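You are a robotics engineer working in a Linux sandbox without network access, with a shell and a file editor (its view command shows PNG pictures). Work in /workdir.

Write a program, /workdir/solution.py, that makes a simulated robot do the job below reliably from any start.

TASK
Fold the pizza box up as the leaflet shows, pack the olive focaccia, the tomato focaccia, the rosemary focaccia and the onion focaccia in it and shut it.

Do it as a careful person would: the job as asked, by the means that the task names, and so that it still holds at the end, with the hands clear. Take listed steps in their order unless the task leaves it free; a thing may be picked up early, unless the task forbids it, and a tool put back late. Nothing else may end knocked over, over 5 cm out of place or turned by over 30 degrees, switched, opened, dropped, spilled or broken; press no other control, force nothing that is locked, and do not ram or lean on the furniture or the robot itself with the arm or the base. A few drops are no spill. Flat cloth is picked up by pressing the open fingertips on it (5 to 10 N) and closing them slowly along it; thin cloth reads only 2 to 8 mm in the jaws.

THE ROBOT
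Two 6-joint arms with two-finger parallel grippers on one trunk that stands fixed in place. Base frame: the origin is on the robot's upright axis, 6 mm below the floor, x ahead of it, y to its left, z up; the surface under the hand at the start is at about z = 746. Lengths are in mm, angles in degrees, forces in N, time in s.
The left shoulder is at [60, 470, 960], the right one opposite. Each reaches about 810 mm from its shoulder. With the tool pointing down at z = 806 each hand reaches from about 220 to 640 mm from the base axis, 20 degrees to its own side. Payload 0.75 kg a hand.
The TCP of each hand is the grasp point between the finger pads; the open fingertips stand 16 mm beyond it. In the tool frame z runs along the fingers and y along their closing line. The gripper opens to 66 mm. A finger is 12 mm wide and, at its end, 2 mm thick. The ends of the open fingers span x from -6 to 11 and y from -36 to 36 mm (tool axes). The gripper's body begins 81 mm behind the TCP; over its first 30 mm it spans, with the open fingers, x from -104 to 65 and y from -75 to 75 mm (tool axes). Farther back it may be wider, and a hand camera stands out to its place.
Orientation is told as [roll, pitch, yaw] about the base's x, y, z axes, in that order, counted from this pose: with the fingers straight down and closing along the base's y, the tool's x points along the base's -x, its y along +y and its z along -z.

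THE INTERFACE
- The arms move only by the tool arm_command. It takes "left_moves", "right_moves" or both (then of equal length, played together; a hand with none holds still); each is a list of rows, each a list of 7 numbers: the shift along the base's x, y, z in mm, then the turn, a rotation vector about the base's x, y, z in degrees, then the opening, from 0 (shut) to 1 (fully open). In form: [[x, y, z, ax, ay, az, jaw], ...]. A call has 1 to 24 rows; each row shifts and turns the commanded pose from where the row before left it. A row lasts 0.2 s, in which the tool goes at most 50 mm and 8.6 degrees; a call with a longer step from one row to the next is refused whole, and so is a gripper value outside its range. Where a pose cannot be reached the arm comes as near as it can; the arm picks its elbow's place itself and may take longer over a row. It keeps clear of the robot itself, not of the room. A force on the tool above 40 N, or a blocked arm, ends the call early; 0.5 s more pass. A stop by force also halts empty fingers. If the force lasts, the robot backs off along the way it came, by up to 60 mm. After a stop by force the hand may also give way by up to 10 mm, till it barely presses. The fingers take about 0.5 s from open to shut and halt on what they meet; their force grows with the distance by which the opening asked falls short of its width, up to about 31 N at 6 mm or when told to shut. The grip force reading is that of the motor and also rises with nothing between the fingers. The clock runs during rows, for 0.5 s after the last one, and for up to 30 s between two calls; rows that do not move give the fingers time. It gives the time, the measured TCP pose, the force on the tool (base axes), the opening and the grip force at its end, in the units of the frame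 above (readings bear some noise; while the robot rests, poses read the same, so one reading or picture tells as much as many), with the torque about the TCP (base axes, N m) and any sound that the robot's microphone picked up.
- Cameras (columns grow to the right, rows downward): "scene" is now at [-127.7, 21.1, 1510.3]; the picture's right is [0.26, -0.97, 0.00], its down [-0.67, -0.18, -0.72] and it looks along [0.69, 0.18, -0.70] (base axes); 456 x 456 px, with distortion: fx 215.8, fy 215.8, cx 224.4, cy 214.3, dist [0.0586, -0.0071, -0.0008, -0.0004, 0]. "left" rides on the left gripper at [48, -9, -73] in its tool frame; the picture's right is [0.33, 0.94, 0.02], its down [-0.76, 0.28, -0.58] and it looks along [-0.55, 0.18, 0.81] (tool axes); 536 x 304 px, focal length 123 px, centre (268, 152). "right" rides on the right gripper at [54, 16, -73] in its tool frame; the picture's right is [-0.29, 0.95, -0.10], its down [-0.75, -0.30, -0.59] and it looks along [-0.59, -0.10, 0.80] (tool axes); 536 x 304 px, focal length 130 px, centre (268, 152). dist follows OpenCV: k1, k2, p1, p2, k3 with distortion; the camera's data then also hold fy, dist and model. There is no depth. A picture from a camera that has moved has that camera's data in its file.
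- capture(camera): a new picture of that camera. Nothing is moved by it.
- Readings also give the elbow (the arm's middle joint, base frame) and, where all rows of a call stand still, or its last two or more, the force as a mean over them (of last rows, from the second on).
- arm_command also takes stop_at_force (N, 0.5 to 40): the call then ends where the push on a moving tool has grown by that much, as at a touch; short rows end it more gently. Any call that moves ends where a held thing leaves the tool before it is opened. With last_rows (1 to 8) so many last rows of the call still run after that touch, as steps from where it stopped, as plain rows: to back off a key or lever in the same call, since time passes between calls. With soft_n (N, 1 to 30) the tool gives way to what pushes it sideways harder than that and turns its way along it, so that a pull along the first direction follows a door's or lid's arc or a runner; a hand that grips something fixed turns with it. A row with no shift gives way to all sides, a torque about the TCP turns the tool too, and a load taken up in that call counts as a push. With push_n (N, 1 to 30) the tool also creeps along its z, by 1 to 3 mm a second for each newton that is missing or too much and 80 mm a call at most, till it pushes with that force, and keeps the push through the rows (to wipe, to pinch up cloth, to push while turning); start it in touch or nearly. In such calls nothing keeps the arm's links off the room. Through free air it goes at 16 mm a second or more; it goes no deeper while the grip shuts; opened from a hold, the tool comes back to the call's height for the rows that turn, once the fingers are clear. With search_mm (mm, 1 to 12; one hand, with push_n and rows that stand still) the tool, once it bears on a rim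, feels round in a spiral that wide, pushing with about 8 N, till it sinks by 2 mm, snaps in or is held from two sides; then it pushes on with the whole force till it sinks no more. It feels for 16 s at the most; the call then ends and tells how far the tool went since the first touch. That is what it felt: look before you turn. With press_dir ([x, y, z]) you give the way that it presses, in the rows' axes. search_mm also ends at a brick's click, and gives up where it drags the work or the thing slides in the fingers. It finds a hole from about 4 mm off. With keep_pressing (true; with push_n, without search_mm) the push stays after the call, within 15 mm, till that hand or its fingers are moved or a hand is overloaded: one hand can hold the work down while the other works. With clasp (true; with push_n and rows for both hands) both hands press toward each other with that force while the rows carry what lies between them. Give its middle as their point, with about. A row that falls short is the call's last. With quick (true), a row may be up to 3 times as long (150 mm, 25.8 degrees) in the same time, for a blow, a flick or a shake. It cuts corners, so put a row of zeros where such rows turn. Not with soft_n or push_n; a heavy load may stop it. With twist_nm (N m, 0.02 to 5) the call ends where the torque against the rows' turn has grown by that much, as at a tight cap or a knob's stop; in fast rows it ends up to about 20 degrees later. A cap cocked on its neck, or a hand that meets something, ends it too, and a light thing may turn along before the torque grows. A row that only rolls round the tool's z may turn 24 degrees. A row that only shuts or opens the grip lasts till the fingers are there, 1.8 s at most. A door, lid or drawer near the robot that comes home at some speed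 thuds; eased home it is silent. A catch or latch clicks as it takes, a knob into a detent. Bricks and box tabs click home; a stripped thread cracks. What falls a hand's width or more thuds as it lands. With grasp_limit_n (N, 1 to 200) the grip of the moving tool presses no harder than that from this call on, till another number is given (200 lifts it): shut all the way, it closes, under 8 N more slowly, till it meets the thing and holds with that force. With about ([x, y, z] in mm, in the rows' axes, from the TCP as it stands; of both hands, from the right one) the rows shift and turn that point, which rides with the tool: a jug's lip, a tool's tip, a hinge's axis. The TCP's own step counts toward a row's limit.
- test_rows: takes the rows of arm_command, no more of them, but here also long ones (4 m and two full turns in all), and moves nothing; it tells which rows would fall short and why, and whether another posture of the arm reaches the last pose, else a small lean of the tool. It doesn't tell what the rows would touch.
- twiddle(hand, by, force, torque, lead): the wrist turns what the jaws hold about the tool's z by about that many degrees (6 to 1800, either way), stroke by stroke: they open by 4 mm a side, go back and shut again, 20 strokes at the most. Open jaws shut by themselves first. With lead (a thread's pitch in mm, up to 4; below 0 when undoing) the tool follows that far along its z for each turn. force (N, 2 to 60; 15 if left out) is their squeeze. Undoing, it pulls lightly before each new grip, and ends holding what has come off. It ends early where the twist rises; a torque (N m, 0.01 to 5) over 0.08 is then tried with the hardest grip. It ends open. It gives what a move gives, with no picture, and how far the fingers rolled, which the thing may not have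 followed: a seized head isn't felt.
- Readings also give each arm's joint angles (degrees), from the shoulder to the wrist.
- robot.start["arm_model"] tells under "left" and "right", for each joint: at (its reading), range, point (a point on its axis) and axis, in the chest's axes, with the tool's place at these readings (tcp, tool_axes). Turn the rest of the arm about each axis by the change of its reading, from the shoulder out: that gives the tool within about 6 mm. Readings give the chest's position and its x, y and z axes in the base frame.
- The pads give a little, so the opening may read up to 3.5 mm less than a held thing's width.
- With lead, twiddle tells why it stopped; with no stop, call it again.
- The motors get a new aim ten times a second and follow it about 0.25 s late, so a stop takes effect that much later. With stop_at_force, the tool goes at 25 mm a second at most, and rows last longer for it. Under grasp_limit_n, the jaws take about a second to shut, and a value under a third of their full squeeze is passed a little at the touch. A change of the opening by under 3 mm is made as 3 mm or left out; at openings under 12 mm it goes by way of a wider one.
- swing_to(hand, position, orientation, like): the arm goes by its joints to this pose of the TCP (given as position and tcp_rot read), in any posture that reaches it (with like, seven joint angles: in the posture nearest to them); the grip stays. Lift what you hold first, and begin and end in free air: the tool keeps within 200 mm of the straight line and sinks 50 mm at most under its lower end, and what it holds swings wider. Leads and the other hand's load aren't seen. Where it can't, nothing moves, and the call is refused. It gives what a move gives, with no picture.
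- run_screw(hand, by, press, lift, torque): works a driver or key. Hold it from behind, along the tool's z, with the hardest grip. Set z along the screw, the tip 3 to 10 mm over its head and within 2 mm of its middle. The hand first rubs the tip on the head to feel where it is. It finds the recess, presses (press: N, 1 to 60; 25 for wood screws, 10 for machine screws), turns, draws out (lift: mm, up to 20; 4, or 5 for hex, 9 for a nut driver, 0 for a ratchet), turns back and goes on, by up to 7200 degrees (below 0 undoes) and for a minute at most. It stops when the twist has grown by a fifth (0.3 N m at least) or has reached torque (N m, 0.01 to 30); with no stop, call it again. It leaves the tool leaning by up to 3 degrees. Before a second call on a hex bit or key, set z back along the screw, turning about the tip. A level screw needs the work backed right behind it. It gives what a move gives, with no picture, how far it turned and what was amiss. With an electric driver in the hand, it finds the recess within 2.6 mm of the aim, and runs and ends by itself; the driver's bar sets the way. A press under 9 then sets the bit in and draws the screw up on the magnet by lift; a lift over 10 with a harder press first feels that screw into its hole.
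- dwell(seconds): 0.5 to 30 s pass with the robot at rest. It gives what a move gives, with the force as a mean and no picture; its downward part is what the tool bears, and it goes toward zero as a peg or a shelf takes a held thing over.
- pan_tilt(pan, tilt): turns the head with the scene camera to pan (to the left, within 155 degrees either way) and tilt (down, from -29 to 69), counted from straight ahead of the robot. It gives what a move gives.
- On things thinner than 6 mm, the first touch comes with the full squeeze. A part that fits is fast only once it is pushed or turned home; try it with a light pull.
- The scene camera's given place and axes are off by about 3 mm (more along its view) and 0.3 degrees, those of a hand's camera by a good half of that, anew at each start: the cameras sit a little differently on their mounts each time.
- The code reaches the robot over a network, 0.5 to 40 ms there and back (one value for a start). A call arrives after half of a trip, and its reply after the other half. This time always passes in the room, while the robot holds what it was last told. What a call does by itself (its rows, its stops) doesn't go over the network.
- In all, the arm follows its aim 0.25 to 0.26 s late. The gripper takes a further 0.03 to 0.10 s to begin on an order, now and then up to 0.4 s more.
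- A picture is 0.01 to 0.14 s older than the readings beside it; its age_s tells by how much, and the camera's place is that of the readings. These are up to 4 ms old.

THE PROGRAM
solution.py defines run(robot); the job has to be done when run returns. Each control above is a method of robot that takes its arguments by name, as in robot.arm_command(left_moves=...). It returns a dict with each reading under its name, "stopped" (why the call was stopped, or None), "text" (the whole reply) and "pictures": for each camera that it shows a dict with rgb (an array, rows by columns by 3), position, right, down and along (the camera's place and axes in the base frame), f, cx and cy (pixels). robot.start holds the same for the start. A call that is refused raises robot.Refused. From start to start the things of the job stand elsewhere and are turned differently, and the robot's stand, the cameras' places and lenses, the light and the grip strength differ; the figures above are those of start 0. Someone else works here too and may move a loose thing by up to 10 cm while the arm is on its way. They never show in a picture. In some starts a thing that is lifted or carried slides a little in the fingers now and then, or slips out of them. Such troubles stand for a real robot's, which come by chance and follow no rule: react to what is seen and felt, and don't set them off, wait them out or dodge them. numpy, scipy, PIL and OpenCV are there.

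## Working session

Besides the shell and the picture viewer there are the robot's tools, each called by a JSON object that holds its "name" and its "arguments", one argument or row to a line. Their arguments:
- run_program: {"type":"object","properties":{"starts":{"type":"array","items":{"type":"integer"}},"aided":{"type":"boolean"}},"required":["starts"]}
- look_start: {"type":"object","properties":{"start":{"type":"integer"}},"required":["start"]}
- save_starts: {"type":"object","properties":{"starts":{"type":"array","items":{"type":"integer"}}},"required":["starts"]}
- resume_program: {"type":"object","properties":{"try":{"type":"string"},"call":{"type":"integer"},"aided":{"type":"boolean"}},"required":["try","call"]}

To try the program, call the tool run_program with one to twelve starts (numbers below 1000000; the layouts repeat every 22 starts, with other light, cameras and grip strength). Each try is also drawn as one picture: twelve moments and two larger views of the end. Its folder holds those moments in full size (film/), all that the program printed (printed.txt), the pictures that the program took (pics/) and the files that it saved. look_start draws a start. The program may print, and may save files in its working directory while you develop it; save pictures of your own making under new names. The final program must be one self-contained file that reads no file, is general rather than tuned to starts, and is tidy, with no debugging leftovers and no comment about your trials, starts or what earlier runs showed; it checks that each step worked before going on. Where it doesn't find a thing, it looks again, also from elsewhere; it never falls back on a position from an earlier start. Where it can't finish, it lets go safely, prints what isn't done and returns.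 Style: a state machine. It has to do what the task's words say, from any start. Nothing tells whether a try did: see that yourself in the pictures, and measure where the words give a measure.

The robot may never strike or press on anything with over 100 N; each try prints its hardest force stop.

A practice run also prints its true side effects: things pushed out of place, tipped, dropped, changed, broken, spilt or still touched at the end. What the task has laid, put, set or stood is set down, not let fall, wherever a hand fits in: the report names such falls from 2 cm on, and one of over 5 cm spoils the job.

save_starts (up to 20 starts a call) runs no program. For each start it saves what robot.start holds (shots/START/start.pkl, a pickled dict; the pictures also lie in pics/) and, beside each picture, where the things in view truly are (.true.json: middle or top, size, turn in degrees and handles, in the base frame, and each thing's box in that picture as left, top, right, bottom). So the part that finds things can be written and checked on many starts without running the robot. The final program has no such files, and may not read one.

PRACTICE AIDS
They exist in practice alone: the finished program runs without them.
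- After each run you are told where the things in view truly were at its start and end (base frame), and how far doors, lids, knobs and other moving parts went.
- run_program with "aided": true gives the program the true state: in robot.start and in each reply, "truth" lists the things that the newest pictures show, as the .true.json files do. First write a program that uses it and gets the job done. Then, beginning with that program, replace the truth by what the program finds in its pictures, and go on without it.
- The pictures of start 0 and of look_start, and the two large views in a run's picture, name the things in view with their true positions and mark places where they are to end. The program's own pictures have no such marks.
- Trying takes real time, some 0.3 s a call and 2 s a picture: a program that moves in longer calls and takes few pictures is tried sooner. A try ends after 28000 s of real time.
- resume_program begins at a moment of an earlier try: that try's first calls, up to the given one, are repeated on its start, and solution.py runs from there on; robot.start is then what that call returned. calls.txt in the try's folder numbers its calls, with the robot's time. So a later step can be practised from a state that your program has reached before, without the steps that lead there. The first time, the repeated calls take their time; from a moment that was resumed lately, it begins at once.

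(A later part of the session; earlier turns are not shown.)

View /workdir/runs/105_start135/film.png

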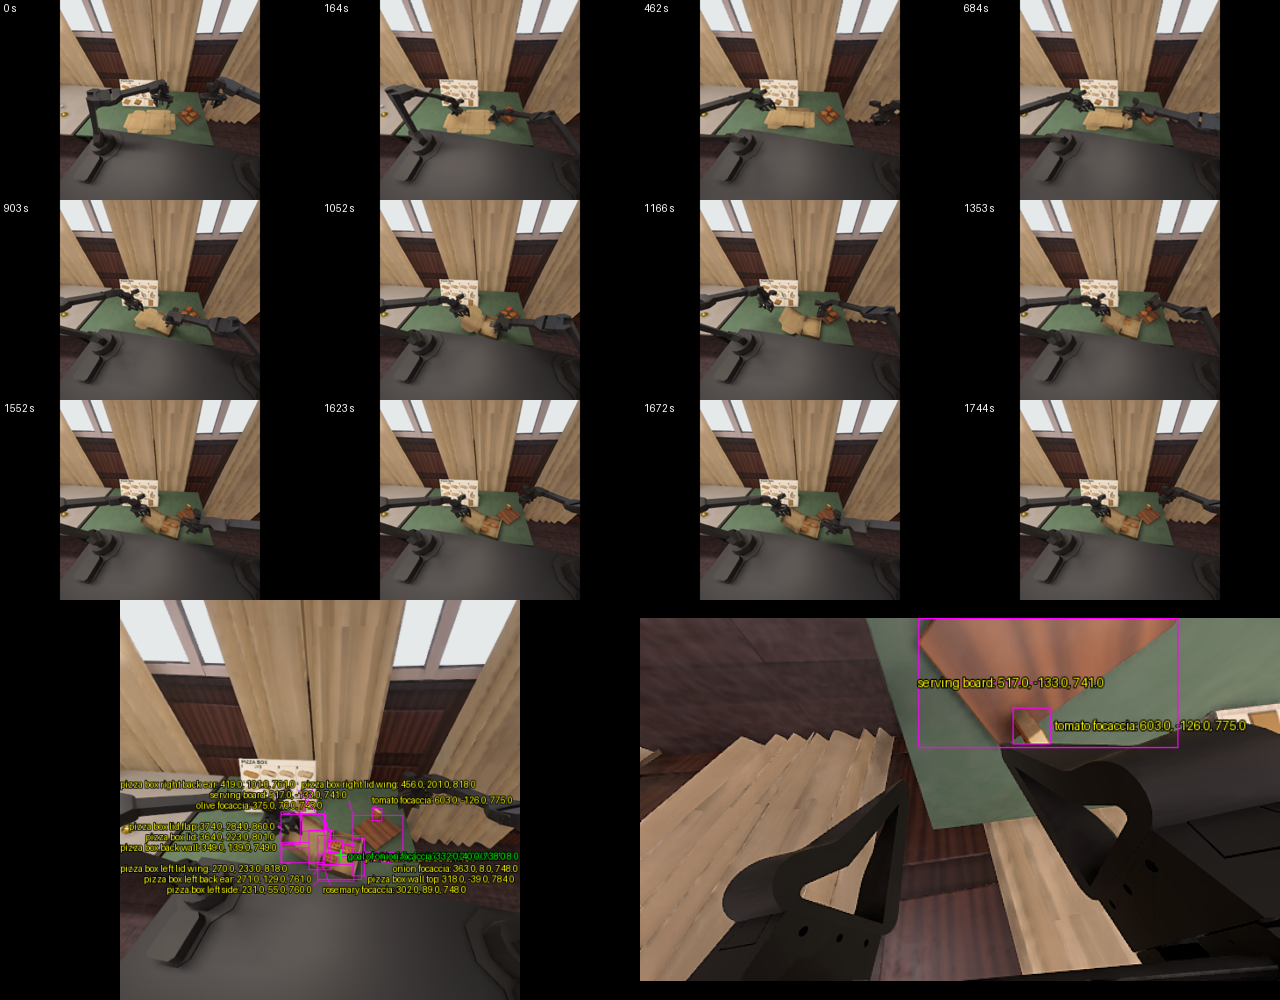

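```bash
cd /workdir && cat src/e_sight.py src/f_room.py
```

```text
# ---------------------------------------------------------------- seeing

CELL = 4.0
GOOD_MATCH, SURE_MATCH = 0.33, 0.43
GRID = np.stack(np.meshgrid(np.arange(60, 860, CELL), np.arange(-620, 780, CELL), [0.0], indexing="ij"), -1)[:, :, 0]
SPHERE = unit(list(itertools.product((-1, 0, 1), repeat=3)))
WORKTOP = GRID[42:128:3, 80:268:3].reshape(-1, 3)


def cell_of(points):
    """Index into GRID of the cells under the points."""
    ij = np.rint((np.asarray(points)[..., :2] - GRID[0, 0, :2]) / CELL).astype(int)
    return tuple(np.moveaxis(np.clip(ij, 0, np.array(GRID.shape[:2]) - 1), -1, 0))


def nudged(v):
    """The small motion given by a shift and a rotation vector."""
    return frame(turn(v[3:6]), v[:3])


class Shot:
    """A picture and its camera. The warmth of a pixel is 0 on the table and 1 or more on card.

    The tints are those that the table had in this camera's pictures so far."""

    def __init__(self, camera, picture, arm, robot, table, tints):
        self.camera, self.robot, self.rgb = camera, robot, picture["rgb"].astype(np.float32)
        self.told = self.pose = frame(np.array([picture[k] for k in ("right", "down", "along")]).T, picture["position"])
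        self.focal = np.array([picture["f"], picture.get("fy", picture["f"])])
        self.centre = np.array([picture["cx"], picture["cy"]])
        self.dist = picture.get("dist", np.zeros(5))
        if arm:
            self.q, self.mount = arm.q, inverse(arm.reading) @ self.told
            self.pose = arm.pose @ self.mount
        self.red, green, blue = cv2.split(cv2.GaussianBlur(self.rgb, (0, 0), 0.6) + 4)
        redness, blueness = np.log(self.red / green) + np.clip(self.red - 235, 0, 20) / 160, np.log(blue / green)
        uv = self.project(WORKTOP + table * EZ)
        uv = uv[self.inside(uv)] if self.inside(uv).sum() > 60 else self.centre * (1 + np.mgrid[-1:1:30j, -1:1:30j].reshape(2, -1).T)
        self.lit = np.float32(np.maximum(self.red, green) > 0.34 * np.percentile(self.sample(green, uv), 80))
        reds, blues, lit = (self.sample(cv2.blur(image, (5, 5)), uv) for image in (redness, blueness, self.lit))
        cloth = np.argsort(reds - lit)[int(0.04 * lit.sum()):int(0.2 * lit.sum()) + 1]
        self.exposure = np.sqrt(np.median(self.sample(green, uv[cloth])))
        tints.append(np.median([reds[cloth], blues[cloth]], 1))
        tint = tints[-1] if np.abs(tints[-1] - np.median(tints, 0)).max() < 0.05 else np.median(tints, 0)
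        redness, blueness = redness - tint[0], blueness - tint[1]
        self.warmth = (redness - 0.7 * np.maximum(blueness, 0)) / 0.22
        self.pale = np.clip(cv2.blur(blueness, (3, 3)) / 0.06 - 0.8, 0, 1)

    def project(self, points, pose=None):
        local = apply(inverse(self.pose if pose is None else pose), points)
        x, y = np.moveaxis(np.clip(local[..., :2] / np.maximum(local[..., 2:], 1.0), -30, 30), -1, 0)
        k1, k2, p1, p2, k3 = self.dist
        r2 = np.minimum(x * x + y * y, 3.5)
        radial = 1 + r2 * (k1 + r2 * (k2 + r2 * k3))
        return self.centre + self.focal * np.stack([x * radial + 2 * p1 * x * y + p2 * (r2 + 2 * x * x),
                                                    y * radial + 2 * p2 * x * y + p1 * (r2 + 2 * y * y)], -1)

    def inside(self, uv, margin=2):
        return ((uv >= margin) & (uv < np.array(self.rgb.shape[1::-1]) - 1 - margin)).all(-1)

    def sample(self, image, uv):
        return map_coordinates(image, [uv[..., 1], uv[..., 0]], order=1)

    def hidden(self):
        """The pixels that the robot covers."""
        mask, balls = np.zeros(self.red.shape, np.float32), self.robot
        if self.camera == "scene":
            body = [(x, s * y, BODY_TOP) for x, s in ((BODY_FRONT, 1), (60, -1)) for y in range(-450, 451, 50)]
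            cv2.fillPoly(mask, [np.int32(self.project(body))], 1.0)
        for *centre, radius in balls[(balls[:, :3] - self.pose[:3, 3]) @ self.pose[:3, 2] > balls[:, 3] + 3]:
            cv2.fillConvexPoly(mask, cv2.convexHull(np.int32(self.project(centre + radius * SPHERE))), 1.0)
        return mask

    def cardness(self):
        """1 on card, -1 on the table and 0 on dark or grey things."""
        return np.clip(2.5 * self.warmth - 1.25, self.hidden - 1, 1) * self.lit * (1 - self.pale)

    def from_above(self, image, height):
        """The image laid out on the level plane at a height, cell by cell of GRID."""
        return self.sample(image, self.project(GRID + height * EZ))

    def cover(self, box):
        """The pixels that the box covers."""
        mask = np.zeros(self.red.shape, np.float32)
        for name, T in box.places().items():
            for face in (-CARD / 2, CARD / 2):
                cv2.fillPoly(mask, [np.int32(16 * self.project(apply(T, PANELS[name].outline + face * EZ)))], 1.0, shift=4)
        return mask

    def rims(self, box):
        """The points of the box's rims that are in sight: their panels, flat places, pixels and outward normals."""
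        T, eye = np.array(list(box.places().values())), self.pose[:3, 3]
        uv, ahead, beyond, above = (self.project(carry(T, RIM_PANEL, RIM + step))
                                    for step in (0, np.cross(EZ, RIM_OUT), RIM_OUT, EZ))
        normal = unit((ahead - uv)[:, ::-1] * [1, -1])
        normal *= np.sign(((beyond - uv) * normal).sum(1, keepdims=True))
        flat = RIM + CARD / 2 * np.sign(((above - uv) * normal).sum(1, keepdims=True)) * EZ
        points = carry(T, RIM_PANEL, flat)
        uv = self.project(points)
        seen = self.inside(uv) & ((points - eye) @ self.pose[:3, 2] > 25) & (self.sample(self.hidden, uv) < 0.5)
        for number, back in enumerate(map(inverse, T)):
            a, b = apply(back, eye), apply(back, points)
            crossing = a + (b - a) * a[2] / (a[2] - b[:, 2:] + 1e-9)
            seen &= ~((np.sign(a[2]) * b[:, 2] < -2) & (panel_at(crossing) == number))
        return RIM_PANEL[seen], flat[seen], uv[seen], normal[seen]

    def outer_rims(self, box):
        rims, cover = self.rims(box), self.cover(box)
        outer = sum(self.sample(cover, rims[2] + d * rims[3]) for d in (2.2, 3.5)) < 0.3
        return [part[outer] for part in rims]

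    def contrasts(self, box):
        """Along the outline of a box, 1 where card lies within and the table without, and 0 where both look alike."""
        _, _, uv, normal = self.outer_rims(box)
        return (self.sample(self.cardness, uv - 1.8 * normal) - self.sample(self.cardness, uv + 1.8 * normal)) / 2

    def evidence(self, box):
        """How strongly the picture speaks for a box: by edges under its rims, and by card under its panels."""
        panel, flat, uv, normal = self.rims(box)
        across = np.log(self.sample(self.red, uv[:, None] + np.arange(-3, 4)[:, None] * normal[:, None]) + 8)
        slope = np.abs(across[:, 2:] - across[:, :-2])
        edge = (slope[:, 1:4].mean(1) + slope[:, 2] - slope[:, 0] - slope[:, 4]) / (slope.max(1) + 0.08)
        edge = edge * (self.sample(self.cardness, uv - 1.5 * normal) >= 0) - 0.15
        off_crease = ((flat - CREASES[panel]) * OUTS[panel]).sum(1) > 1
        pixel_size = apart(box.pose, self.pose) / self.focal[0]
        return edge[off_crease].sum() + 0.025 * pixel_size * (self.cover(box) * self.cardness).sum()

    def outline(self, box, window):
        """Finds the edges between card and table within a window of pixels round the box's expected outline."""
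        panel, flat, uv, normal = self.outer_rims(box)
        steps = np.arange(-window - 2.5, window + 2.6, 0.25)
        red, warmth, lit = (self.sample(image, uv[:, None] + steps[:, None] * normal[:, None])
                            for image in (self.red, self.warmth, self.lit))
        change = np.clip(warmth[:, :-20] - warmth[:, 20:] - 0.3, 0, 0.3) * (warmth[:, 20:] < 0.55) * (lit[:, :-20] * lit[:, 20:] > 0.9)
        strength = change * (np.abs(red[:, 8:-12] - red[:, 12:-8]) + 12 * (warmth[:, 8:-12] - warmth[:, 12:-8]))
        found = strength.max(1, initial=0) > 1.5
        target = uv + steps[10:-10][strength.argmax(1)][:, None] * normal
        return panel[found], flat[found], target[found], normal[found]


def adjust(model, spread, shots, windows):
    """Fits the parameters of a model, which gives a box and camera poses, to the edges in the shots.

    The parameters start at 0 and are expected within their spread. Also returns the edge points matched in each shot."""
    x = np.zeros(len(spread))
    for window in windows:
        box, poses = model(x)
        for shot, pose in zip(shots, poses):
            shot.pose = pose
        edges = [shot.outline(box, window / (2 if shot.camera == "scene" else 1)) for shot in shots]

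        def misses(x):
            box, poses = model(x)
            T = np.array(list(box.places().values()))
            return [((shot.project(carry(T, panel, flat), pose) - target) * normal).sum(1)
                    for shot, pose, (panel, flat, target, normal) in zip(shots, poses, edges)]

        miss = np.concatenate(misses(x))
        slope = np.array([np.concatenate(misses(x + 0.01 * d)) - miss for d in np.diag(spread)]).T / 0.01
        step = np.zeros(len(x))
        for scale in np.geomspace(window, window / 6, 6):
            weight = 0.8 / (1 + ((miss + slope @ step) / scale) ** 2) ** 2 / max(1, window / 4)
            step = -np.linalg.solve(slope.T @ (weight[:, None] * slope) + np.eye(len(x)), slope.T @ (weight * miss) + x / spread)
        x = x + step * spread
    for shot, pose in zip(shots, model(x)[1]):
        shot.pose = pose
    return x, misses(x)


def search_table(shot, box, yaws, radius):
    """The place within a radius where a box of this shape best explains a shot, and how well, up to 1."""
    level = box.pose[2, 3]
    cardness, half, found = shot.from_above(shot.cardness, level), 100, []
    padded, near = np.pad(cardness, half), np.linalg.norm((GRID - box.pose[:3, 3])[..., :2], axis=-1) < radius
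    for yaw in yaws:
        i, j = cell_of(box.pose[:3, 3])
        shadow = shot.from_above(shot.cover(Box(frame(rz(yaw), GRID[i, j] + level * EZ), box.angle)), level)
        shadow = np.pad(shadow, half)[i:i + 2 * half + 1, j:j + 2 * half + 1]
        ring = cv2.dilate(shadow, np.ones((11, 11))) - shadow
        score = near * cv2.matchTemplate(padded, shadow / shadow.sum() - ring / ring.sum(), cv2.TM_CCORR) / 2
        found.append((score.max(), frame(rz(yaw), GRID.reshape(-1, 3)[score.argmax()] + level * EZ)))
    score, pose = max(found, key=lambda f: f[0])
    return Box(pose, box.angle), score


def fit_outline(box, shots, windows, loose):
    """Fits the place of a box and the angles of its loose panels to its outline in the shots."""
    eyes = [shot.pose for shot in shots]

    def model(x):
        moved = Box(box.pose @ frame(rz(x[2]), [*x[:2], 0]), box.angle)
        return (moved.folded({name: box.angle[name] + change for name, change in zip(loose, x[3:])}),
                [eye @ nudged(error) for eye, error in zip(eyes, x[3 + len(loose):].reshape(-1, 6))])

    doubts = [np.repeat([2.5, 0.03] if shot.camera == "scene" else [1.2, 0.3], 3) for shot in shots]
    spread = np.concatenate([[12, 12, 5], [1.5 if name == "lid" else 3 for name in loose], *doubts])
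    return model(adjust(model, spread, shots, windows)[0])[0]


def likeliest(box, shots, options, expected, trust):
    """The box folded by the one of several sets of angles that the shots and what is expected speak for."""
    def odds(angles):
        surprise = sum(min(trust, ((angle - expected.angle[name]) / 4) ** 2) for name, angle in angles.items())
        return sum(shot.evidence(box.folded(angles)) for shot in shots) - surprise

    return box.folded(max(options, key=odds))


def measure(expected, shots, doubtful, trust):
    """The box that some shots show, and how well it matches them, up to 1. The last shot is the scene camera's.

    Doubtful panels may be at any angle; for each, one is given that is likely if the expected one is wrong."""
    eyes, found = [shot.pose for shot in shots], []
    for box in (expected, search_table(shots[-1], expected, expected.yaw() + np.arange(-32, 33, 4), 130)[0]):
        if found and np.abs(box.balls() - found[0][0].balls()).max() < 14:
            break
        for shot, eye in zip(shots, eyes):
            shot.pose = eye
        for windows in ((14, 8), (8, 4))[:1 + bool(doubtful)]:
            box = fit_outline(box, shots, windows, ())
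            between = [{name: s * a + (1 - s) * box.angle[name] for name, a in doubtful.items()} for s in np.linspace(0, 1, 8)]
            box = likeliest(box, shots, between, expected, trust) if len(doubtful) > 1 else box
            for name in doubtful:
                box = likeliest(box, shots, [{name: a} for a in range(0, 115, 3)], expected, trust)
        box = fit_outline(box, shots, (8, 4, 2), box.springy())
        for name in box.springy():
            if "side" in name:
                least = 0 if name in doubtful else min(expected.angle[name], SIDE_REST)
                box = likeliest(box, shots, [{name: max(least, box.angle[name] + a)} for a in range(-14, 15, 2)], box, 5)
        found.append((box, np.concatenate([[0]] + [shot.contrasts(box) for shot in shots]).mean()))
    return max(found, key=lambda option: option[1])


# ---------------------------------------------------------------- the focaccias and the room

PIECE = np.array([57.0, 43.5, 21.0])
BOARD = 12.0
HUES = {"olive": (-0.04, 0.12, 0.25), "tomato": (-0.85, 0.14, 0.26), "rosemary": (0.13, 0.13, 0.1), "onion": (-0.2, 0, 0.19)}
CORNERS = np.array([(1, 1, 0), (-1, 1, 0), (-1, -1, 0), (1, -1, 0)])
TOPPINGS = np.array(list(itertools.product((-17.5, 0, 17.5), (-10.5, 10.5), [0])))
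BRINKS = np.array([np.linspace(c, np.roll(c, 1, 0), 9, axis=1)[:, 1:-1] for c in (CORNERS * (PIECE / 2 + d) for d in (-3, 3))])
Piece = collections.namedtuple("Piece", "pose hue")


def patch(size, step):
    """Points that cover a level rectangle about the origin."""
    x, y = (np.linspace(-s / 2, s / 2, int(s / step) + 1) for s in size)
    return np.stack(np.meshgrid(x, y, [0.0], indexing="ij"), -1)[:, :, 0]


def disc(size):
    return cv2.getStructuringElement(cv2.MORPH_ELLIPSE, (size, size))


def find_pieces(shot, centre, span):
    """Poses of the golden oblongs with six toppings that a shot shows in a level square about a centre, the plainest first."""
    points = patch((span, span), 1.5) + centre
    uv = shot.project(points + PIECE[2] / 2 * EZ)
    golden = cv2.GaussianBlur(shot.sample(np.sqrt(shot.rgb) @ [0.62, 0.38, -0.78], uv) / shot.exposure, (0, 0), 0.7)
    bare = cv2.morphologyEx(golden, cv2.MORPH_CLOSE, disc(9))
    dough = cv2.GaussianBlur(shot.sample(np.log(shot.rgb + 15) @ [0, 1, -0.4], uv), (0, 0), 0.7)
    spotty = cv2.blur(cv2.morphologyEx(dough, cv2.MORPH_BLACKHAT, disc(7)), (7, 7))
    in_view = np.float32(shot.inside(uv))

    def at(image, poses, marks):
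        cells = (apply(poses, marks.reshape(-1, 3)) - points[0, 0])[..., :2] / 1.5
        return map_coordinates(image, np.moveaxis(cells, -1, 0), order=1).reshape(-1, *marks.shape[:-1])

    def likeness(poses):
        rim, around = np.moveaxis(at(golden, poses, BRINKS).mean(-1), 1, 0)
        core = at(bare, poses, 1.2 * TOPPINGS).min(1, keepdims=True)
        outline = ((excess(core - around) + 0.004) * (excess(rim - around) + 0.004)).prod(1) ** 0.25
        toppings = np.sort(excess(at(spotty, poses, TOPPINGS)))[:, :2].prod(1)
        return (outline * toppings) ** 0.25 * at(in_view, poses, BRINKS[0]).min((1, 2))

    def fit(poses):
        edges = at(bare, poses, BRINKS[0]) - at(golden, poses, BRINKS[1])
        return edges.mean((1, 2)) * excess(at(spotty, poses, TOPPINGS)).mean(1) ** 0.7

    busy = cv2.blur(spotty, (19, 19))[::2, ::2]
    poses = frame(rz(np.arange(-90, 90, 7.5))[:, None], points[::2, ::2][busy >= min(0.012, busy.max())]).reshape(-1, 4, 4)
    shifts = np.array([frame(rz(yaw), shift) for yaw in np.arange(-12, 13, 1.5) for shift in patch((8, 8), 1).reshape(-1, 3)])
    scores, found = likeness(poses), []
    while scores.max() > 0.035:
        near = poses[scores.argmax()] @ shifts
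        found.append(near[fit(near).argmax()])
        scores[np.linalg.norm(poses[:, :3, 3] - found[-1][:3, 3], axis=1) < 43] = 0
    return found


def topping_hue(shot, pose):
    """How much more red than green the toppings of a focaccia take from its dough, how much blue, and how dark they are."""
    channels, hues = cv2.split(np.log(shot.rgb + 15)), []
    for topping in TOPPINGS:
        uv = shot.project(apply(pose, 0.8 * topping + patch((16, 16), 1.5) + PIECE[2] / 2 * EZ))
        colours = [cv2.GaussianBlur(shot.sample(channel, uv), (0, 0), 2).ravel() for channel in channels]
        red, green, blue = np.cov(colours) @ [1, 1, 0]
        hues.append([*np.array([red - green, blue / 4]) / (red + green + 1e-9), 2 * colours[1].std()])
    return np.median(hues, 0)


def blobs(mask, least):
    """The convex hulls of the connected parts of a mask over GRID that cover at least so many square centimetres."""
    _, labels, stats, _ = cv2.connectedComponentsWithStats(cv2.morphologyEx(np.uint8(mask), cv2.MORPH_OPEN, np.ones((3, 3))))
    areas = stats[:, cv2.CC_STAT_AREA] * CELL ** 2 / 100
    return [convex(labels == n) for n in np.argsort(-areas) if n and areas[n] >= least]


def convex(mask):
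    return cv2.fillConvexPoly(np.uint8(mask), cv2.convexHull(cv2.findNonZero(np.uint8(mask))), 1) > 0


class Room:
    """The table, the board and the leaflet, as the scene camera shows them beside the box."""

    def __init__(self, shot, box):
        self.level = box.pose[2, 3] - CARD / 2
        card, hidden, warmth, pale, lit, green = (shot.from_above(image, self.level) for image in (
            shot.cover(box), shot.hidden, shot.warmth, shot.pale, shot.lit, shot.rgb[..., 1]))
        open_view = (hidden < 0.5) & (cv2.dilate(card, np.ones((5, 5))) < 0.5) & shot.inside(shot.project(GRID + self.level * EZ))
        cloth = np.uint8(open_view & (warmth < 0.5) & (pale < 0.5) & (lit > 0.5))
        self.table = blobs(cv2.morphologyEx(cloth, cv2.MORPH_OPEN, np.ones((7, 7))) + cv2.dilate(card, np.ones((9, 9))) > 0.5, 0)[0]
        self.inland = CELL * (distance_transform_edt(self.table) - distance_transform_edt(~self.table))
        bright = green * cv2.GaussianBlur(1.0 * cloth, (0, 0), 22) > 1.2 * cv2.GaussianBlur(green * cloth, (0, 0), 22)
        tall = blobs(open_view & bright & (GRID[..., 0] > box.pose[0, 3] + 60), 60)
        self.leaflet = np.any([0 * bright] + [blob for blob in tall if blob[-10:].any() and self.inland[blob].max() > 25], 0)
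        boards = blobs(open_view & (warmth > 0.7) & ~self.leaflet & (self.inland > 8), 150)
        if not boards:
            raise Trouble("the serving board was not found")
        self.board = boards[0]
        self.ramp = np.zeros(bright.shape)
        inward = unit((shot.pose[:3, 3] - GRID) * [1, 1, 0])
        for depth in np.arange(0, 170, CELL):
            self.ramp[self.leaflet[cell_of(GRID + depth * inward)]] = 12 + 1.55 * depth
        self.furnish(None)

    def search_spots(self):
        """Where to look for focaccias: the near and the far half of the board, then all round it."""
        centre = GRID[self.board].mean(0) + (self.level + BOARD) * EZ
        out = unit((centre - shoulder("right")) * [1, 1, 0])
        spots = [centre + rz(a) @ out * r for a, r in [(180, 40), (0, 40)] + [(a, 125) for a in range(90, 450, 60)]]
        return spots[:2] + [spot for spot in spots[2:] if spot[0] > 270 and np.linalg.norm((spot - shoulder("right"))[:2]) < 680]

    def furnish(self, pieces):
        """Works out the distance to all things, with the focaccias at these poses or else anywhere on the board."""
        height = np.maximum(self.ramp, self.board * (BOARD + (PIECE[2] if pieces is None else 0)))
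        for pose in pieces or ():
            height[cell_of(apply(pose, patch(PIECE[:2], 2)))] = BOARD + PIECE[2]
        coarse = cv2.dilate(height, np.ones((2, 2)))[::2, ::2]
        self.distance = distance_transform_edt(coarse[..., None] <= np.arange(-4, 360, 2 * CELL).clip(0) - 1e-3 * (coarse[..., None] > 0), 2 * CELL)

    def gap(self, balls):
        """Least distance from a set of balls, or from each of many sets, to the things on the table."""
        index = (balls[..., :3] - GRID[0, 0] - self.level * EZ) / (2 * CELL)
        return (map_coordinates(self.distance, np.moveaxis(index, -1, 0), order=1, mode="nearest") - balls[..., 3]).min(-1)
```

```bash
cd /workdir && cat src/j_skills.py | sed -n 215,520p
```

```text
    def fold_ear(self, hand, name, over):
        arms, pose_at, start = self.arms, self.ear_stroke(hand, name), self.box.angle[name]
        self.approach(hand, raised(pose_at(start, 14), 45), 0)
        arms.reach(hand, pose_at(start, 14), speed=15)
        arms.move(hand, *map(pose_at, np.linspace(start, over, 12)), speed=7)
        arms.settle(hand, tries=1)
        arms.wait(3)
        note('ear', hand, peek=1)
        arms.move(hand, *map(pose_at, np.linspace(over, 75, 6)), raised(pose_at(75), 45), speed=10)
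        self.busy.remove(hand)

    def fold_front_ear(self, name):
        work = sweep("right", map(self.ear_stroke("right", name), (0, 60, 155)))
        self.hold("left", self.propping_pose(PANELS[name].parent, work), 19)
        self.fold_ear("right", name, 156)
        self.let_go("left")

    def fold_back_ear(self, name):
        self.hold_front()
        self.fold_ear("left", name, 168)

    def crease_front(self, _, top=72):
        arms = self.arms
        poses = np.array([[tipping_stroke(self.box, end, angle)[0] for angle in (0, top)] for end in (1, -1)])
        costs = effort(self.room, "left", poses) + lid_cramp(self.box.pose, poses[:, 1])
        stroke = functools.partial(tipping_stroke, self.box, 1 if costs[0] < costs[1] + 3 else -1)
        self.hold("right", self.pressing_pose("right", [(0, -99)], sweep("left", [stroke(0)[0], stroke(top)[0]])), 19)
        self.approach("left", raised(stroke(0)[0], 50), 1)
        arms.reach("left", stroke(0)[0], speed=15)
        arms.pinch("left", 18)
        note('grip', 'left')
        arms.follow("left", legs(stroke, np.linspace(0, top, 4)), 8, 4)
        arms.wait(2)
        note('top', 'right', peek=1)
        arms.move("right", arms["right"].pose, push=-6 * EZ)
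        arms.move("left", *[stroke(a)[0] for a in np.linspace(top, 0.6 * top - 6, 4)], push=ZERO, speed=10)
        self.let_go("right", up=30)
        arms.nudge("right", self.box.way([0, -60, 110]))
        arms.move("left", *[stroke(a)[0] for a in np.linspace(0.6 * top - 6, 0, 4)], speed=10)
        arms.move("left", jaw=1, grasp_limit_n=200)
        self.let_go("left")

    def hook_inner(self, _, low=10, top=135):
        """Bends the top crease while the front wall is pinned down, so that no other crease gives way."""
        arms, box, front = self.arms, self.box, self.box.angle["front"]
        start = front + box.angle["top"] + box.angle["inner"]
        lean = self.easiest("right", GRIP_LEANS, lambda lean: [hooking_stroke(box, lean, low, slope)[0] for slope in (start, top)])
        stroke, behind = functools.partial(hooking_stroke, box, lean, low), hooking_stroke(box, lean, front, start - 3)[0]
        for hand, pose in (("right", behind), ("left", pinning_pose(box, front + 12))):
            self.approach(hand, drawn_back(pose, 55), 0)
            arms.reach(hand, pose, speed=15)
            note('ready', hand, peek=1)
        arms.play({"left": arms.steps("left", [pinning_pose(box, low)], push=box.way(-14 * ray_at(low + 90)), speed=3),
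                   "right": arms.chain("right", [stroke(start + 18)], 3)})
        note('pinned', 'left', peek=1)
        arms.follow("right", legs(stroke, np.linspace(start + 18, top, 4)), most=6,
                    after=lambda: arms.move("left", push=box.way(-12 * ray_at(low + 90))))
        arms.wait(3)
        note('hook', 'right', peek=1)
        arms.move("right", *[stroke(slope)[0] for slope in (110, 85, 65)], push=ZERO, speed=10)
        arms.play({h: arms.steps(h, [drawn_back(raised(arms[h].pose, 20), 55)], push=ZERO, speed=12) for h in SIDE})
        self.busy.clear()

    def roll_inner(self, _, upright=84):
        arms, box, start = self.arms, self.box, self.box.angle["front"]
        if arms.heard_click:
            return
        leans = self.easiest("right", ROLL_LEANS, functools.partial(rolling_poses, box))
        stroke, before = functools.partial(rolling_stroke, box, leans), rolling_poses(box, leans)[0]
        work = sweep("right", [stroke(upright, slope)[0] for slope in (0, 235)])
        self.hold("left", self.pressing_pose("left", [(0, 35), (-30, 40), (0, 50)], work), 18)
        self.approach("right", drawn_back(before, 60), 1)
        arms.reach("right", before, speed=15)
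        arms.follow("right", legs(stroke, np.linspace(start, upright, 4)), most=6)
        for slopes in ([122, 122, 150, 168, 182, 135], [135, 165, 186, 205, 222, 238]):
            arms.follow("right", legs(functools.partial(stroke, upright), slopes), most=7)
        self.latch_front(leans[0])
        arms.move("right", front_grip(box, leans[0]), push=-4 * EZ)
        self.let_go("left")
        self.release_front()

    def latch_front(self, lean):
        """Squeezes the rolled wall while lifting its tabs over the base, then strokes them down into their slots."""
        arms, arm = self.arms, self.arms["right"]
        arms.follow("right", [[(front_grip(self.box, lean, 28, 0, height), 28 / OPENING, -4 * EZ)] for height in (13, 8)], 3, 7)
        for rock in (3, -6, 10, -6, 13, -7) + 6 * (16, -8):
            arms.move("right", front_grip(self.box, lean, min(arm.width, 20), rock, 8), jaw=0, push=ZERO, speed=3)
            note('rock', 'right', peek=1)
            if arms.heard_click:
                return
        raise Trouble("the tabs did not click into their slots")

    def raise_back(self, _):
        self.hold_front()
        arms, grip, pose_at = self.arms, self.arms["right"].goal, functools.partial(raising_pose, self.box)
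        nod = about(turn(self.box.way(13 * EX)), apply(self.box.pose, PANELS["front"].crease))
        self.approach("left", frame(p=self.box.way(45 * EY)) @ drawn_back(pose_at(8), 45), 1)
        arms.move("right", nod @ grip, push=-3 * EZ, speed=3)
        note('nod', 'right', peek=1)
        arms.reach("left", pose_at(8), speed=15)
        arms.move("right", grip, push=-8 * EZ, speed=3)
        arms.move("left", *map(pose_at, np.linspace(8, 103, 12)), speed=18)
        arms.wait(2)
        note('up', 'left', peek=1)
        arms.move("left", *map(pose_at, np.linspace(103, 40, 8)), drawn_back(pose_at(40), 50), speed=18)
        self.busy.remove("left")

    def twist_rim(self, name, over=124):
        """Grips a wing or the flap and turns it over."""
        arms, start, grip = self.arms, self.box.angle[name], functools.partial(twisting_pose, self.box, name)
        self.approach("left", drawn_back(grip(start), 70), 1)
        arms.reach("left", grip(start), speed=20)
        arms.pinch("left")
        note('pinch', 'left')
        arms.move("left", *map(grip, np.linspace(start, over, 9)), speed=10)
        arms.wait(3)
        note('twisted', 'left', peek=1)
        arms.move("left", *map(grip, np.linspace(over, 72, 4)), speed=10)
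        arms.move("left", jaw=0.3)
        arms.move("left", drawn_back(grip(72), 70))
        self.busy.remove("left")

    def flatten_wing(self, name):
        """Squeezes a standing wing flat against the lid, so that it springs back only to upright."""
        arms, jaws = self.arms, functools.partial(flattening_pose, self.box, name)
        astride = jaws(30, 14, below=7)
        entry = [drawn_back(jaws(30, 14, below=below), back) for below, back in ((19, 100), (15, 65), (8, 35))]
        self.approach("left", entry[0], 1)
        arms.reach("left", *entry, astride, jaws(41, 30), speed=12)
        arms.move("left", jaws(41, 63), speed=6)
        for twist, inward, jaw in ((33, 60, 0.55), (24, 54, 0.28), (6, 46, 0)):
            arms.move("left", jaws(twist, inward, jaw), jaw=jaw, speed=4)
            note('squeeze', 'left')
        arms.wait(3)
        note('flat', 'left', peek=1)
        flat = arms["left"].width < 14
        arms.move("left", jaws(20, 40), jaw=1, speed=8)
        arms.move("left", astride, *entry[::-1], speed=20)
        self.busy.remove("left")
        if not flat:
            raise Trouble(f"the {name} did not fold flat")

    def fold_wing(self, name):
        self.hold_front()
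        if self.box.angle[name] < 55:
            self.twist_rim(name)
            self.box = self.box.folded({name: 69})
        self.flatten_wing(name)

    def fold_flap(self, _):
        self.hold_front()
        self.twist_rim("flap")

    def grips(self, piece, slot):
        """The easiest grip on a focaccia, and the pose that then sets it in its slot."""
        picks = [(piece_grip(piece @ frame(rz(end)), pitch, roll), pitch, abs(roll) / 1.5 + abs(pitch) / 10)
                 for end in (0, 180) for pitch in range(-15, 26, 5) for roll in (0, 6, -6, 12, -12)]
        poses, pitches, costs = map(np.array, zip(*picks))
        leans = np.array(slot_pitches(slot))
        drops = np.array([piece_grip(slot_pose(self.box, slot), lean) for lean in leans])
        total = (costs + unease("right", poses))[:, None] + unease("right", drops) + (pitches[:, None] - leans) ** 2 / 25
        pick, drop = np.unravel_index(total.argmin(), total.shape)
        note('grips', pitch=pitches[pick], lean=leans[drop], cost=total.min())
        return poses[pick], raised(drops[drop], 15 * abs(sind(pitches[pick] - leans[drop])))

    def sight(self, piece):
        """Finds a focaccia again in a new view; returns its pose and how far its corners lie from where they were expected."""
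        near = [pose for pose, _ in self.pieces_near(piece[:3, 3], 140) if apart(pose, piece) < 32]
        if not near:
            raise Trouble("a focaccia is no longer where it was")
        twins = near[0] @ frame(rz([0, 180]))
        misses = np.linalg.norm(apply(twins - piece, CORNERS * PIECE / 2)[..., :2], axis=-1).max(1)
        note('piece', piece=twins[0], moved=misses.min())
        return twins[misses.argmin()], misses.min()

    def close_in(self, piece, slot):
        """Comes down over a focaccia until two close views agree; returns the poses that grip it and set it in its slot."""
        for _ in range(4):
            grip, drop = self.grips(piece, slot)
            hold = inverse(piece) @ grip
            self.travel("right", raised(grip, 85), 0.92)
            piece, miss = self.sight(piece)
            if miss < 20:
                self.arms.reach("right", raised(piece @ hold, 60), raised(piece @ hold, 34), speed=12)
                piece, miss = self.sight(piece)
                if miss < 10:
                    return piece @ hold, drop
        raise Trouble("the views of a focaccia do not agree")

    def pick_up(self, grip):
        """Grips a focaccia gently, easing the fingertips off the board if they drag; returns the pose that sets it back."""
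        arms, arm = self.arms, self.arms["right"]
        self.busy.add("right")
        arms.reach("right", raised(grip, 26), speed=8)
        arms.reach("right", grip, speed=8)
        back = arm.pose
        arms.move("right", jaw=0, grasp_limit_n=3.5)
        for _ in range(6):
            arms.wait(0.7)
            if arm.width < 1.1 * PIECE[1]:
                break
            arms.nudge("right", 3 * EZ)
        note('GRASP', 'right')
        self.check_load()
        return back

    def check_load(self):
        if not 31 < self.arms["right"].width < 52:
            raise Trouble("the focaccia is not between the fingers")

    def set_down(self, pose):
        """Carries the focaccia to where the hand is in a pose, and leaves it there."""
        arms, arm = self.arms, self.arms["right"]
        arms.move("right", raised(arm.goal, 70), speed=12)
        self.check_load()
        self.travel("right", raised(pose, 70), below=12)
        arms.reach("right", raised(pose, 26), speed=12)
        self.check_load()
        arms.reach("right", pose, speed=6)
        note('SET', 'right')
        arms.move("right", jaw=(arm.width + 9) / OPENING)
        arms.move("right", drawn_back(pose, 25), raised(drawn_back(pose, 25), 50), speed=10, grasp_limit_n=200)
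        self.busy.remove("right")

    def take_stock(self):
        """Looks into the box. Returns the slots in which a focaccia is seen, and the focaccias that lie in the way."""
        seen, strays = set(), []
        for piece, _ in self.pieces_under(self.box.pose[:3, 3]):
            place = apply(inverse(self.box.pose), piece[:3, 3])[:2]
            slot = min(SLOTS, key=lambda slot: np.linalg.norm(slot - place))
            if slot in self.filled or (np.abs(place) > np.abs(slot) - 8).all():
                seen.add(slot)
            else:
                strays.append(piece)
        return seen, strays

    def next_piece(self):
        """The pose of the focaccia beside the box whose kind is next in turn, or None if none is found."""
        wanted = list(HUES.values())[min(len(self.filled), len(HUES) - 1):]
        pieces = self.gather(len(wanted), self.room.search_spots())
        if not pieces:
            return None
        note(f'hues {[(100*p.hue).astype(int).tolist() for p in pieces]}')
        return pieces[linear_sum_assignment(cdist(wanted, [piece.hue for piece in pieces], "sqeuclidean"))[1][0]].pose

    def pack(self, _):
        self.release_front()
        for _ in range(2 * len(SLOTS)):
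            seen, strays = self.take_stock()
            note(f'PACKED {len(seen)}/{len(self.filled)} {len(strays)}', food=1)
            slot = min(SLOTS, key=lambda slot: (slot in self.filled, slot in seen))
            if slot in self.filled & seen:
                return
            piece = strays[0] if strays else self.next_piece()
            if piece is None:
                break
            grip, drop = self.close_in(piece, slot)
            back = self.pick_up(grip)
            try:
                self.set_down(drop)
            except Trouble:
                self.check_load()
                self.set_down(back)
                raise
            self.filled.add(slot)
        if len(self.filled | seen) < len(SLOTS):
            raise Trouble("a focaccia was not found")

    def shut_lid(self, _):
        self.release_front()
        arms, box, start = self.arms, self.box, self.box.angle["back"] + self.box.angle["lid"] - 5
        fence, stroke = functools.partial(fence_pose, box), functools.partial(closing_stroke, box)

        def check_lid():
            if np.linalg.norm(arms["left"].force) > 22:
                raise Trouble("the lid is caught on its way")

        def lead(slopes, speed):
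            arms.follow("left", legs(stroke, slopes), speed, 4, check_lid)

        self.approach("right", fence(-101.5, -43, 85, 52), 0.4)
        arms.reach("right", fence(-101.5, -43, 46, 52), speed=12)
        arms.move("right", fence(-101.5, -43, 43, 52))
        arms.pinch("right")
        arms.move("right", push=-12 * EZ)
        self.approach("left", drawn_back(stroke(start)[0], 55), 1)
        arms.reach("left", stroke(start)[0], speed=15)
        lead([start, 60, 90, 110, 124, 136], 10)
        arms.move("right", jaw=0.3, push=ZERO)
        arms.move("right", fence(-101.5, -80, 62, 52), fence(-90, -108, 62, 52), fence(-20, -105, 40), fence(-20, -93, 36), jaw=1, speed=15)
        lead([136, 148, 162], 5)
        arms.reach("right", fence(-20, -108, 44), fence(-20, -108, 74), fence(-20, -98, 73), speed=8)
        tuck = [[(fence(-20, y, z), 1.0, box.way(load * EY))] for y, z, load in ((-84, 68, 3), (-70, 62, 6), (-70, 62, 6))]
        arms.follow("right", tuck, 3, 6)
        lead([162, 170], 4)
        arms.move("right", fence(-20, -100, 62), fence(-20, -100, 40), fence(-20, -92, 36), push=ZERO, speed=10)
        lead([170, 176, 181], 4)
        arms.move("left", push=box.way([0, -3, -16]))
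        note('pressed', 'left', peek=1)
        arms.wait(5)
        self.let_go("left", up=110)
        arms.move("right", fence(-20, -105, 40))
        self.let_go("right")
```

```bash
cd /workdir && cat pm.py && grep -n -i -E "left the|slip|thud|leaves|stopp" runs/105_start135/calls.txt | tail -20; sed -n 1,3p runs/105_start135/calls.txt | cut -c1-300; wc -l runs/105_start135/calls.txt
```

```text
"""pm.py RUNDIR from to [cams]: montage of a run's pics"""
import sys,glob,os,json,numpy as np,cv2
from PIL import Image
d=glob.glob(f'/workdir/runs/{sys.argv[1].replace("_","_start")}')[0];W=eval('np.r_[%s]'%sys.argv[2]);ims=[]
for f in sorted(glob.glob(d+'/pics/*.png')):
    n,c=os.path.basename(f)[:-4].split('_')
    if int(n) in W and (len(sys.argv)<4 or c[0] in sys.argv[3]):
        im=np.array(Image.open(f).convert('RGB'))
        if c=='scene': im=cv2.resize(im[160:330,100:400],(536,304),interpolation=cv2.INTER_CUBIC)
        else: im=im[::-1,::-1]
        im=(255*(im/255.)**.8).astype('uint8').copy();cv2.putText(im,f'{n} {c}',(4,296),0,.55,(255,255,0),2);ims.append(im)
print(d,len(ims));ims+=[ims[0]*0]*(-len(ims)%3)
Image.fromarray(np.vstack([np.hstack(ims[i:i+3]) for i in range(0,len(ims),3)])).save('/workdir/pics/m.png')
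1 0.8 s swing_to
2 1.5 s swing_to
3 5.8 s arm_command
872 runs/105_start135/calls.txt
```

```bash
cd /workdir && cat src/c_arms.py src/m_job.py
```

```text
# ---------------------------------------------------------------- moving the arms

JOINT_FRICTION = np.array([0.34, 0.72, 0.52, 0.15, 0.15, 0.3])
JOINT_STIFFNESS = np.array([1.25, 4.8, 3.7, 1.2, 2.0, 0.4])


def sag(q):
    """How far each soft joint must be led to bear the arm's weight."""
    level = sind(q[1] + q[2])
    return np.array([0, -0.9 * sind(q[1] + 11) - 0.6 * level, -0.55 * level, 0, 0, 0])


class Arm:
    """What is known of one arm: readings, their errors and the pose last commanded."""

    def __init__(self, hand, reply):
        self.hand = hand
        self.zero, self.sense, self.bias = np.zeros((3, 6))
        self.jaw = 1.0
        self.push = np.zeros(3)
        self.read(reply)
        self.command = self.goal = self.reading
        self.aim = self.ordered = self.q_before = self.q

    def read(self, reply):
        h = self.hand
        R = Rotation.from_euler("xyz", reply[h + "_tcp_rot"], degrees=True).as_matrix() @ DOWN
        self.reading = frame(R, reply[h + "_position"])
        self.q = np.delete(reply[h + "_joint angles"], 2)
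        exact = joints_for(h, self.reading)
        if np.abs(exact - self.q).max() < 2:
            self.q = exact
        self.force = np.array(reply.get(h + "_mean force", reply[h + "_force"]), float)
        self.width = reply[h + "_grip_width"]

    @property
    def pose(self):
        """Best estimate of where the tool truly is."""
        return forward(self.hand, self.q + self.zero)

    def tip(self, point=TIP):
        return apply(self.pose, point)

    def lag(self):
        return apply(self.goal, TIP) - self.tip()

    def balls(self):
        """Balls that cover the whole arm."""
        balls = hull(self.hand, self.pose, self.width / OPENING)
        return np.vstack([balls, np.linspace(balls[-6] + [0, 0, 0, 14], [*shoulder(self.hand), 50], 7)])

    def levers(self, q):
        """How the fingertips move with each joint, in metres a radian."""
        here = apply(forward(self.hand, q), TIP)
        return np.array([apply(forward(self.hand, q + d), TIP) - here for d in 0.0573 * np.eye(6)])

    def strain(self, q):
        """How far each soft joint must be led to bear the arm and exert self.push."""
        return sag(q) + (self.levers(q) @ self.push / JOINT_STIFFNESS if self.push.any() else 0.0)

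    def stiffness(self):
        """Newtons at the fingertips for each millimetre that they are held off their command."""
        levers = self.levers(self.q)
        return np.linalg.inv(17.45 * levers.T @ (levers / JOINT_STIFFNESS[:, None]))

    def row_to(self, goal, jaw, push):
        """The row that takes the tool to a true pose, leading each joint by its friction."""
        q, self.push = joints_for(self.hand, goal) - self.zero, push
        self.sense = np.clip(self.sense + (q - self.aim) / 0.12, -1, 1)
        self.ordered = q + self.bias + JOINT_FRICTION * self.sense + self.strain(q)
        command = forward(self.hand, self.ordered)
        shift = command[:3, 3] - self.command[:3, 3]
        spin = turn_vector(command[:3, :3] @ self.command[:3, :3].T)
        share = min(1.0, 49 / (np.linalg.norm(shift) + 1e-9), 8.5 / (np.linalg.norm(spin) + 1e-9))
        self.command = frame(turn(share * spin) @ self.command[:3, :3], self.command[:3, 3] + share * shift)
        self.aim, self.goal, self.jaw = q, goal, jaw
        return [float(v) for v in (*(share * shift), *(share * spin), np.clip(jaw, 0, 1))]

    def learn(self):
        """In free air, splits each joint's lag behind its command into friction and sag."""
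        lag = self.ordered - self.q - self.strain(self.q)
        sliding = self.sense * (self.q - self.q_before) > 0.12
        held = np.clip(self.bias, lag - JOINT_FRICTION, lag + JOINT_FRICTION)
        self.bias += 0.6 * (np.where(sliding, lag - JOINT_FRICTION * np.sign(self.sense), held) - self.bias)
        self.sense = np.clip((lag - self.bias) / JOINT_FRICTION, -1, 1)
        self.aim = self.q.copy()


class Arms:
    """Moves both arms along paths of true poses."""

    def __init__(self, robot):
        self.robot = robot
        self.arm = {h: Arm(h, robot.start) for h in SIDE}
        self.heard_click = False

    def __getitem__(self, hand):
        return self.arm[hand]

    def balls(self):
        return np.vstack([arm.balls() for arm in self.arm.values()])

    def take(self, reply):
        for arm in self.arm.values():
            arm.read(reply)
        self.heard_click |= "click" in str(reply.get("heard"))
        return reply

    def chain(self, hand, marks, speed=30.0):
        """Cuts a path through marks of (pose, jaw, push) into rows; speed is in mm a row."""
        arm = self.arm[hand]
        rows = [(arm.goal, arm.jaw, arm.push)]
        for pose, jaw, push in marks:
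            last, last_jaw, last_push = rows[-1]
            far = apart(pose, last) / speed
            spin = np.linalg.norm(turn_vector(pose[:3, :3] @ last[:3, :3].T)) / min(6.5, 1.5 + speed / 2)
            n = int(np.ceil(max(1, far, spin, 3 * abs(jaw - last_jaw), np.linalg.norm(push - last_push) / 3)))
            rows += [(blend(last, pose, s, TIP), last_jaw + s * (jaw - last_jaw), last_push + s * (push - last_push))
                     for s in np.arange(1, n + 1) / n]
        return rows[1:]

    def steps(self, hand, poses, jaw=None, push=None, speed=30.0):
        arm = self.arm[hand]
        jaw = arm.jaw if jaw is None else jaw
        push = arm.push if push is None else np.asarray(push, float)
        return self.chain(hand, [(pose, jaw, push) for pose in poses or [arm.goal]], speed)

    def play(self, plans, **options):
        """Plays the steps of one or both hands together; goes on where a call ends early for a harmless reason."""
        count = max(len(p) for p in plans.values())
        plans = {h: p + p[-1:] * (count - len(p)) for h, p in plans.items()}
        for h, plan in plans.items():
            self.arm[h].q_before = self.arm[h].q
            if joint_margin(h, np.array([step[0] for step in plan])).min() < -15:
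                raise Trouble(f"a path of the {h} hand is out of reach")
        done = 0
        while done < count:
            rows = {h + "_moves": [self.arm[h].row_to(*s) for s in p[done:done + 24]] for h, p in plans.items()}
            reply = self.take(self.robot.arm_command(**rows, **options))
            short = [int(re.search(r"\d+", str(remark))[0]) for key, remark in reply.items() if "out of reach" in key]
            if reply["stopped"]:
                plans = {h: plans.get(h, [(arm.goal, arm.jaw, arm.push)] * count) for h, arm in self.arm.items()}
                self.anchor(*SIDE)
                slip = re.search(r"row (\d+) \((\w+) hand.*left the tool", reply["stopped"])
                if not slip or self.arm[slip[2]].width < EMPTY:
                    raise Trouble(reply["stopped"])
                done = min(done + int(slip[1]), count - 1)
            elif short:
                self.anchor(*plans)
                done += min(short)
                if any(apart(self.arm[h].pose, plan[done - 1][0]) > 25 for h, plan in plans.items()):
                    raise Trouble("a hand fell short of its goal")
            else:
                done += 24

    def move(self, hand, *poses, jaw=None, push=None, speed=30.0, **options):
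        self.play({hand: self.steps(hand, poses, jaw, push, speed)}, **options)

    def follow(self, hand, legs, speed=5.0, most=10.0, after=None):
        """Follows legs of (pose, jaw, expected load), pushing harder where the tool falls behind; calls after for each."""
        arm, extra = self.arm[hand], np.zeros(3)
        for leg in legs:
            self.play({hand: self.chain(hand, [(pose, jaw, load + extra) for pose, jaw, load in leg], speed)})
            extra += 0.6 * arm.stiffness() @ arm.lag()
            extra *= min(1.0, most / (np.linalg.norm(extra) + 1e-9))
            note(extra, hand, peek=1)
            if after:
                after()

    def bear(self, hand, force, idle):
        """With the fingertips stuck on something, trims the push until the reading matches."""
        arm = self.arm[hand]
        for _ in range(2):
            missing = force + arm.force - idle
            if np.linalg.norm(missing) < 3.5:
                break
            self.move(hand, push=arm.push + 0.8 * missing)

    def settle(self, hand, within=1.5, tries=2):
        """In free air, corrects the command until the tool rests at its goal."""
        arm = self.arm[hand]
        for _ in range(tries):
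            if np.linalg.norm(arm.lag()) < within:
                break
            arm.learn()
            self.move(hand, arm.goal)

    def reach(self, hand, *poses, within=1.5, **how):
        """Moves through free air and settles at the last pose."""
        plan = self.steps(hand, poses, **how)
        before = plan[-2][0] if len(plan) > 1 else self.arm[hand].goal
        end, *rest = plan[-1]
        self.play({hand: plan[:-1] + [(blend(before, end, s), *rest) for s in (0.6, 0.88, 1.0)]})
        self.settle(hand, within)

    def anchor(self, *hands):
        """Tells hands outright to stay where they are, so that the poses from which rows count are known."""
        for hand in hands:
            arm = self.arm[hand]
            arm.push, arm.ordered = ZERO, arm.q + sag(arm.q)
            arm.command = forward(hand, arm.ordered)
            angles = Rotation.from_matrix(arm.command[:3, :3] @ DOWN).as_euler("xyz", degrees=True)
            with contextlib.suppress(self.robot.Refused):
                self.take(self.robot.swing_to(hand=hand, position=arm.command[:3, 3].tolist(), orientation=angles.tolist(),
                                              like=np.insert(arm.ordered, 2, 0).tolist()))
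            arm.goal = arm.pose

    def pinch(self, hand, force=200):
        self.move(hand, jaw=0, grasp_limit_n=force)
        if self.arm[hand].width < EMPTY:
            raise Trouble(f"the {hand} hand missed the card")

    def nudge(self, hand, offset, **how):
        self.move(hand, frame(p=offset) @ self.arm[hand].goal, **how)

    def wait(self, seconds):
        self.take(self.robot.dwell(seconds=seconds))




# ---------------------------------------------------------------- the state machine

State = enum.Enum("State", "SURVEY PLACE WORK CHECK RECOVER GIVE_UP DONE END")
TRIES = 6


class Job(Folder):
    """For each step of the leaflet: places the box, works on it and checks the result before going on."""

    def __init__(self, robot):
        super().__init__(robot)
        self.planner, self.reason = None, ""
        self.number = self.shifts = 0

    def on_survey(self):
        self.survey()
        self.planner = Planner(self.room)
        self.look()
        return State.PLACE

    def on_place(self):
        note('mark')
        target = self.planner.better_place(self.number, self.box.pose)
        if target is None or self.shifts >= 2:
            return State.WORK
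        self.shifts += 1
        (self.slide if self.number else self.drag)(target)
        self.look()
        note(f'PUT {target[:2,3]}{atan2d(target[1,0],target[0,0]):.0f}')
        return State.PLACE

    def on_work(self):
        step, self.shifts = STEPS[self.number], 0
        getattr(self, step.skill)(step.part)
        return State.CHECK

    def on_check(self):
        step = STEPS[self.number]
        self.box = self.box.folded(step.result)
        self.look(dict.fromkeys(step.least, 0), trust=12)
        note('did')
        for name, least in step.least.items():
            if self.box.angle[name] < least:
                raise Trouble(f"the {name} is folded by only {self.box.angle[name]:.0f} degrees")
        self.number += 1
        return State.PLACE if self.number < len(STEPS) else State.DONE

    def on_recover(self):
        print(f"Starting over with {STEPS[self.number].name} because {self.reason}.")
        self.withdraw()
        if not self.planner:
            return State.SURVEY
        self.box = self.glance(SIDE, STEPS[self.number].result)
        self.look(STEPS[self.number].result)
        return State.PLACE

    def on_give_up(self):
        with contextlib.suppress(Trouble, self.robot.Refused):
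            self.withdraw()
        print(f"Stopped because {self.reason}. Not done: {', '.join(step.name for step in STEPS[self.number:])}.")
        return State.END

    def on_done(self):
        print("The box is folded, holds the four focaccias and is shut.")
        return State.END

    def run(self, state=State.SURVEY):
        tries = collections.Counter()
        while state != State.END:
            try:
                state = getattr(self, "on_" + state.name.lower())()
            except (Trouble, self.robot.Refused) as trouble:
                self.reason, progress = str(trouble), (self.number, len(self.filled))
                tries[progress] += 1
                note('TROUBLE ' + self.reason[:90])
                state = State.RECOVER if tries[progress] < TRIES else State.GIVE_UP


def run(robot):
    Job(robot).run()
```

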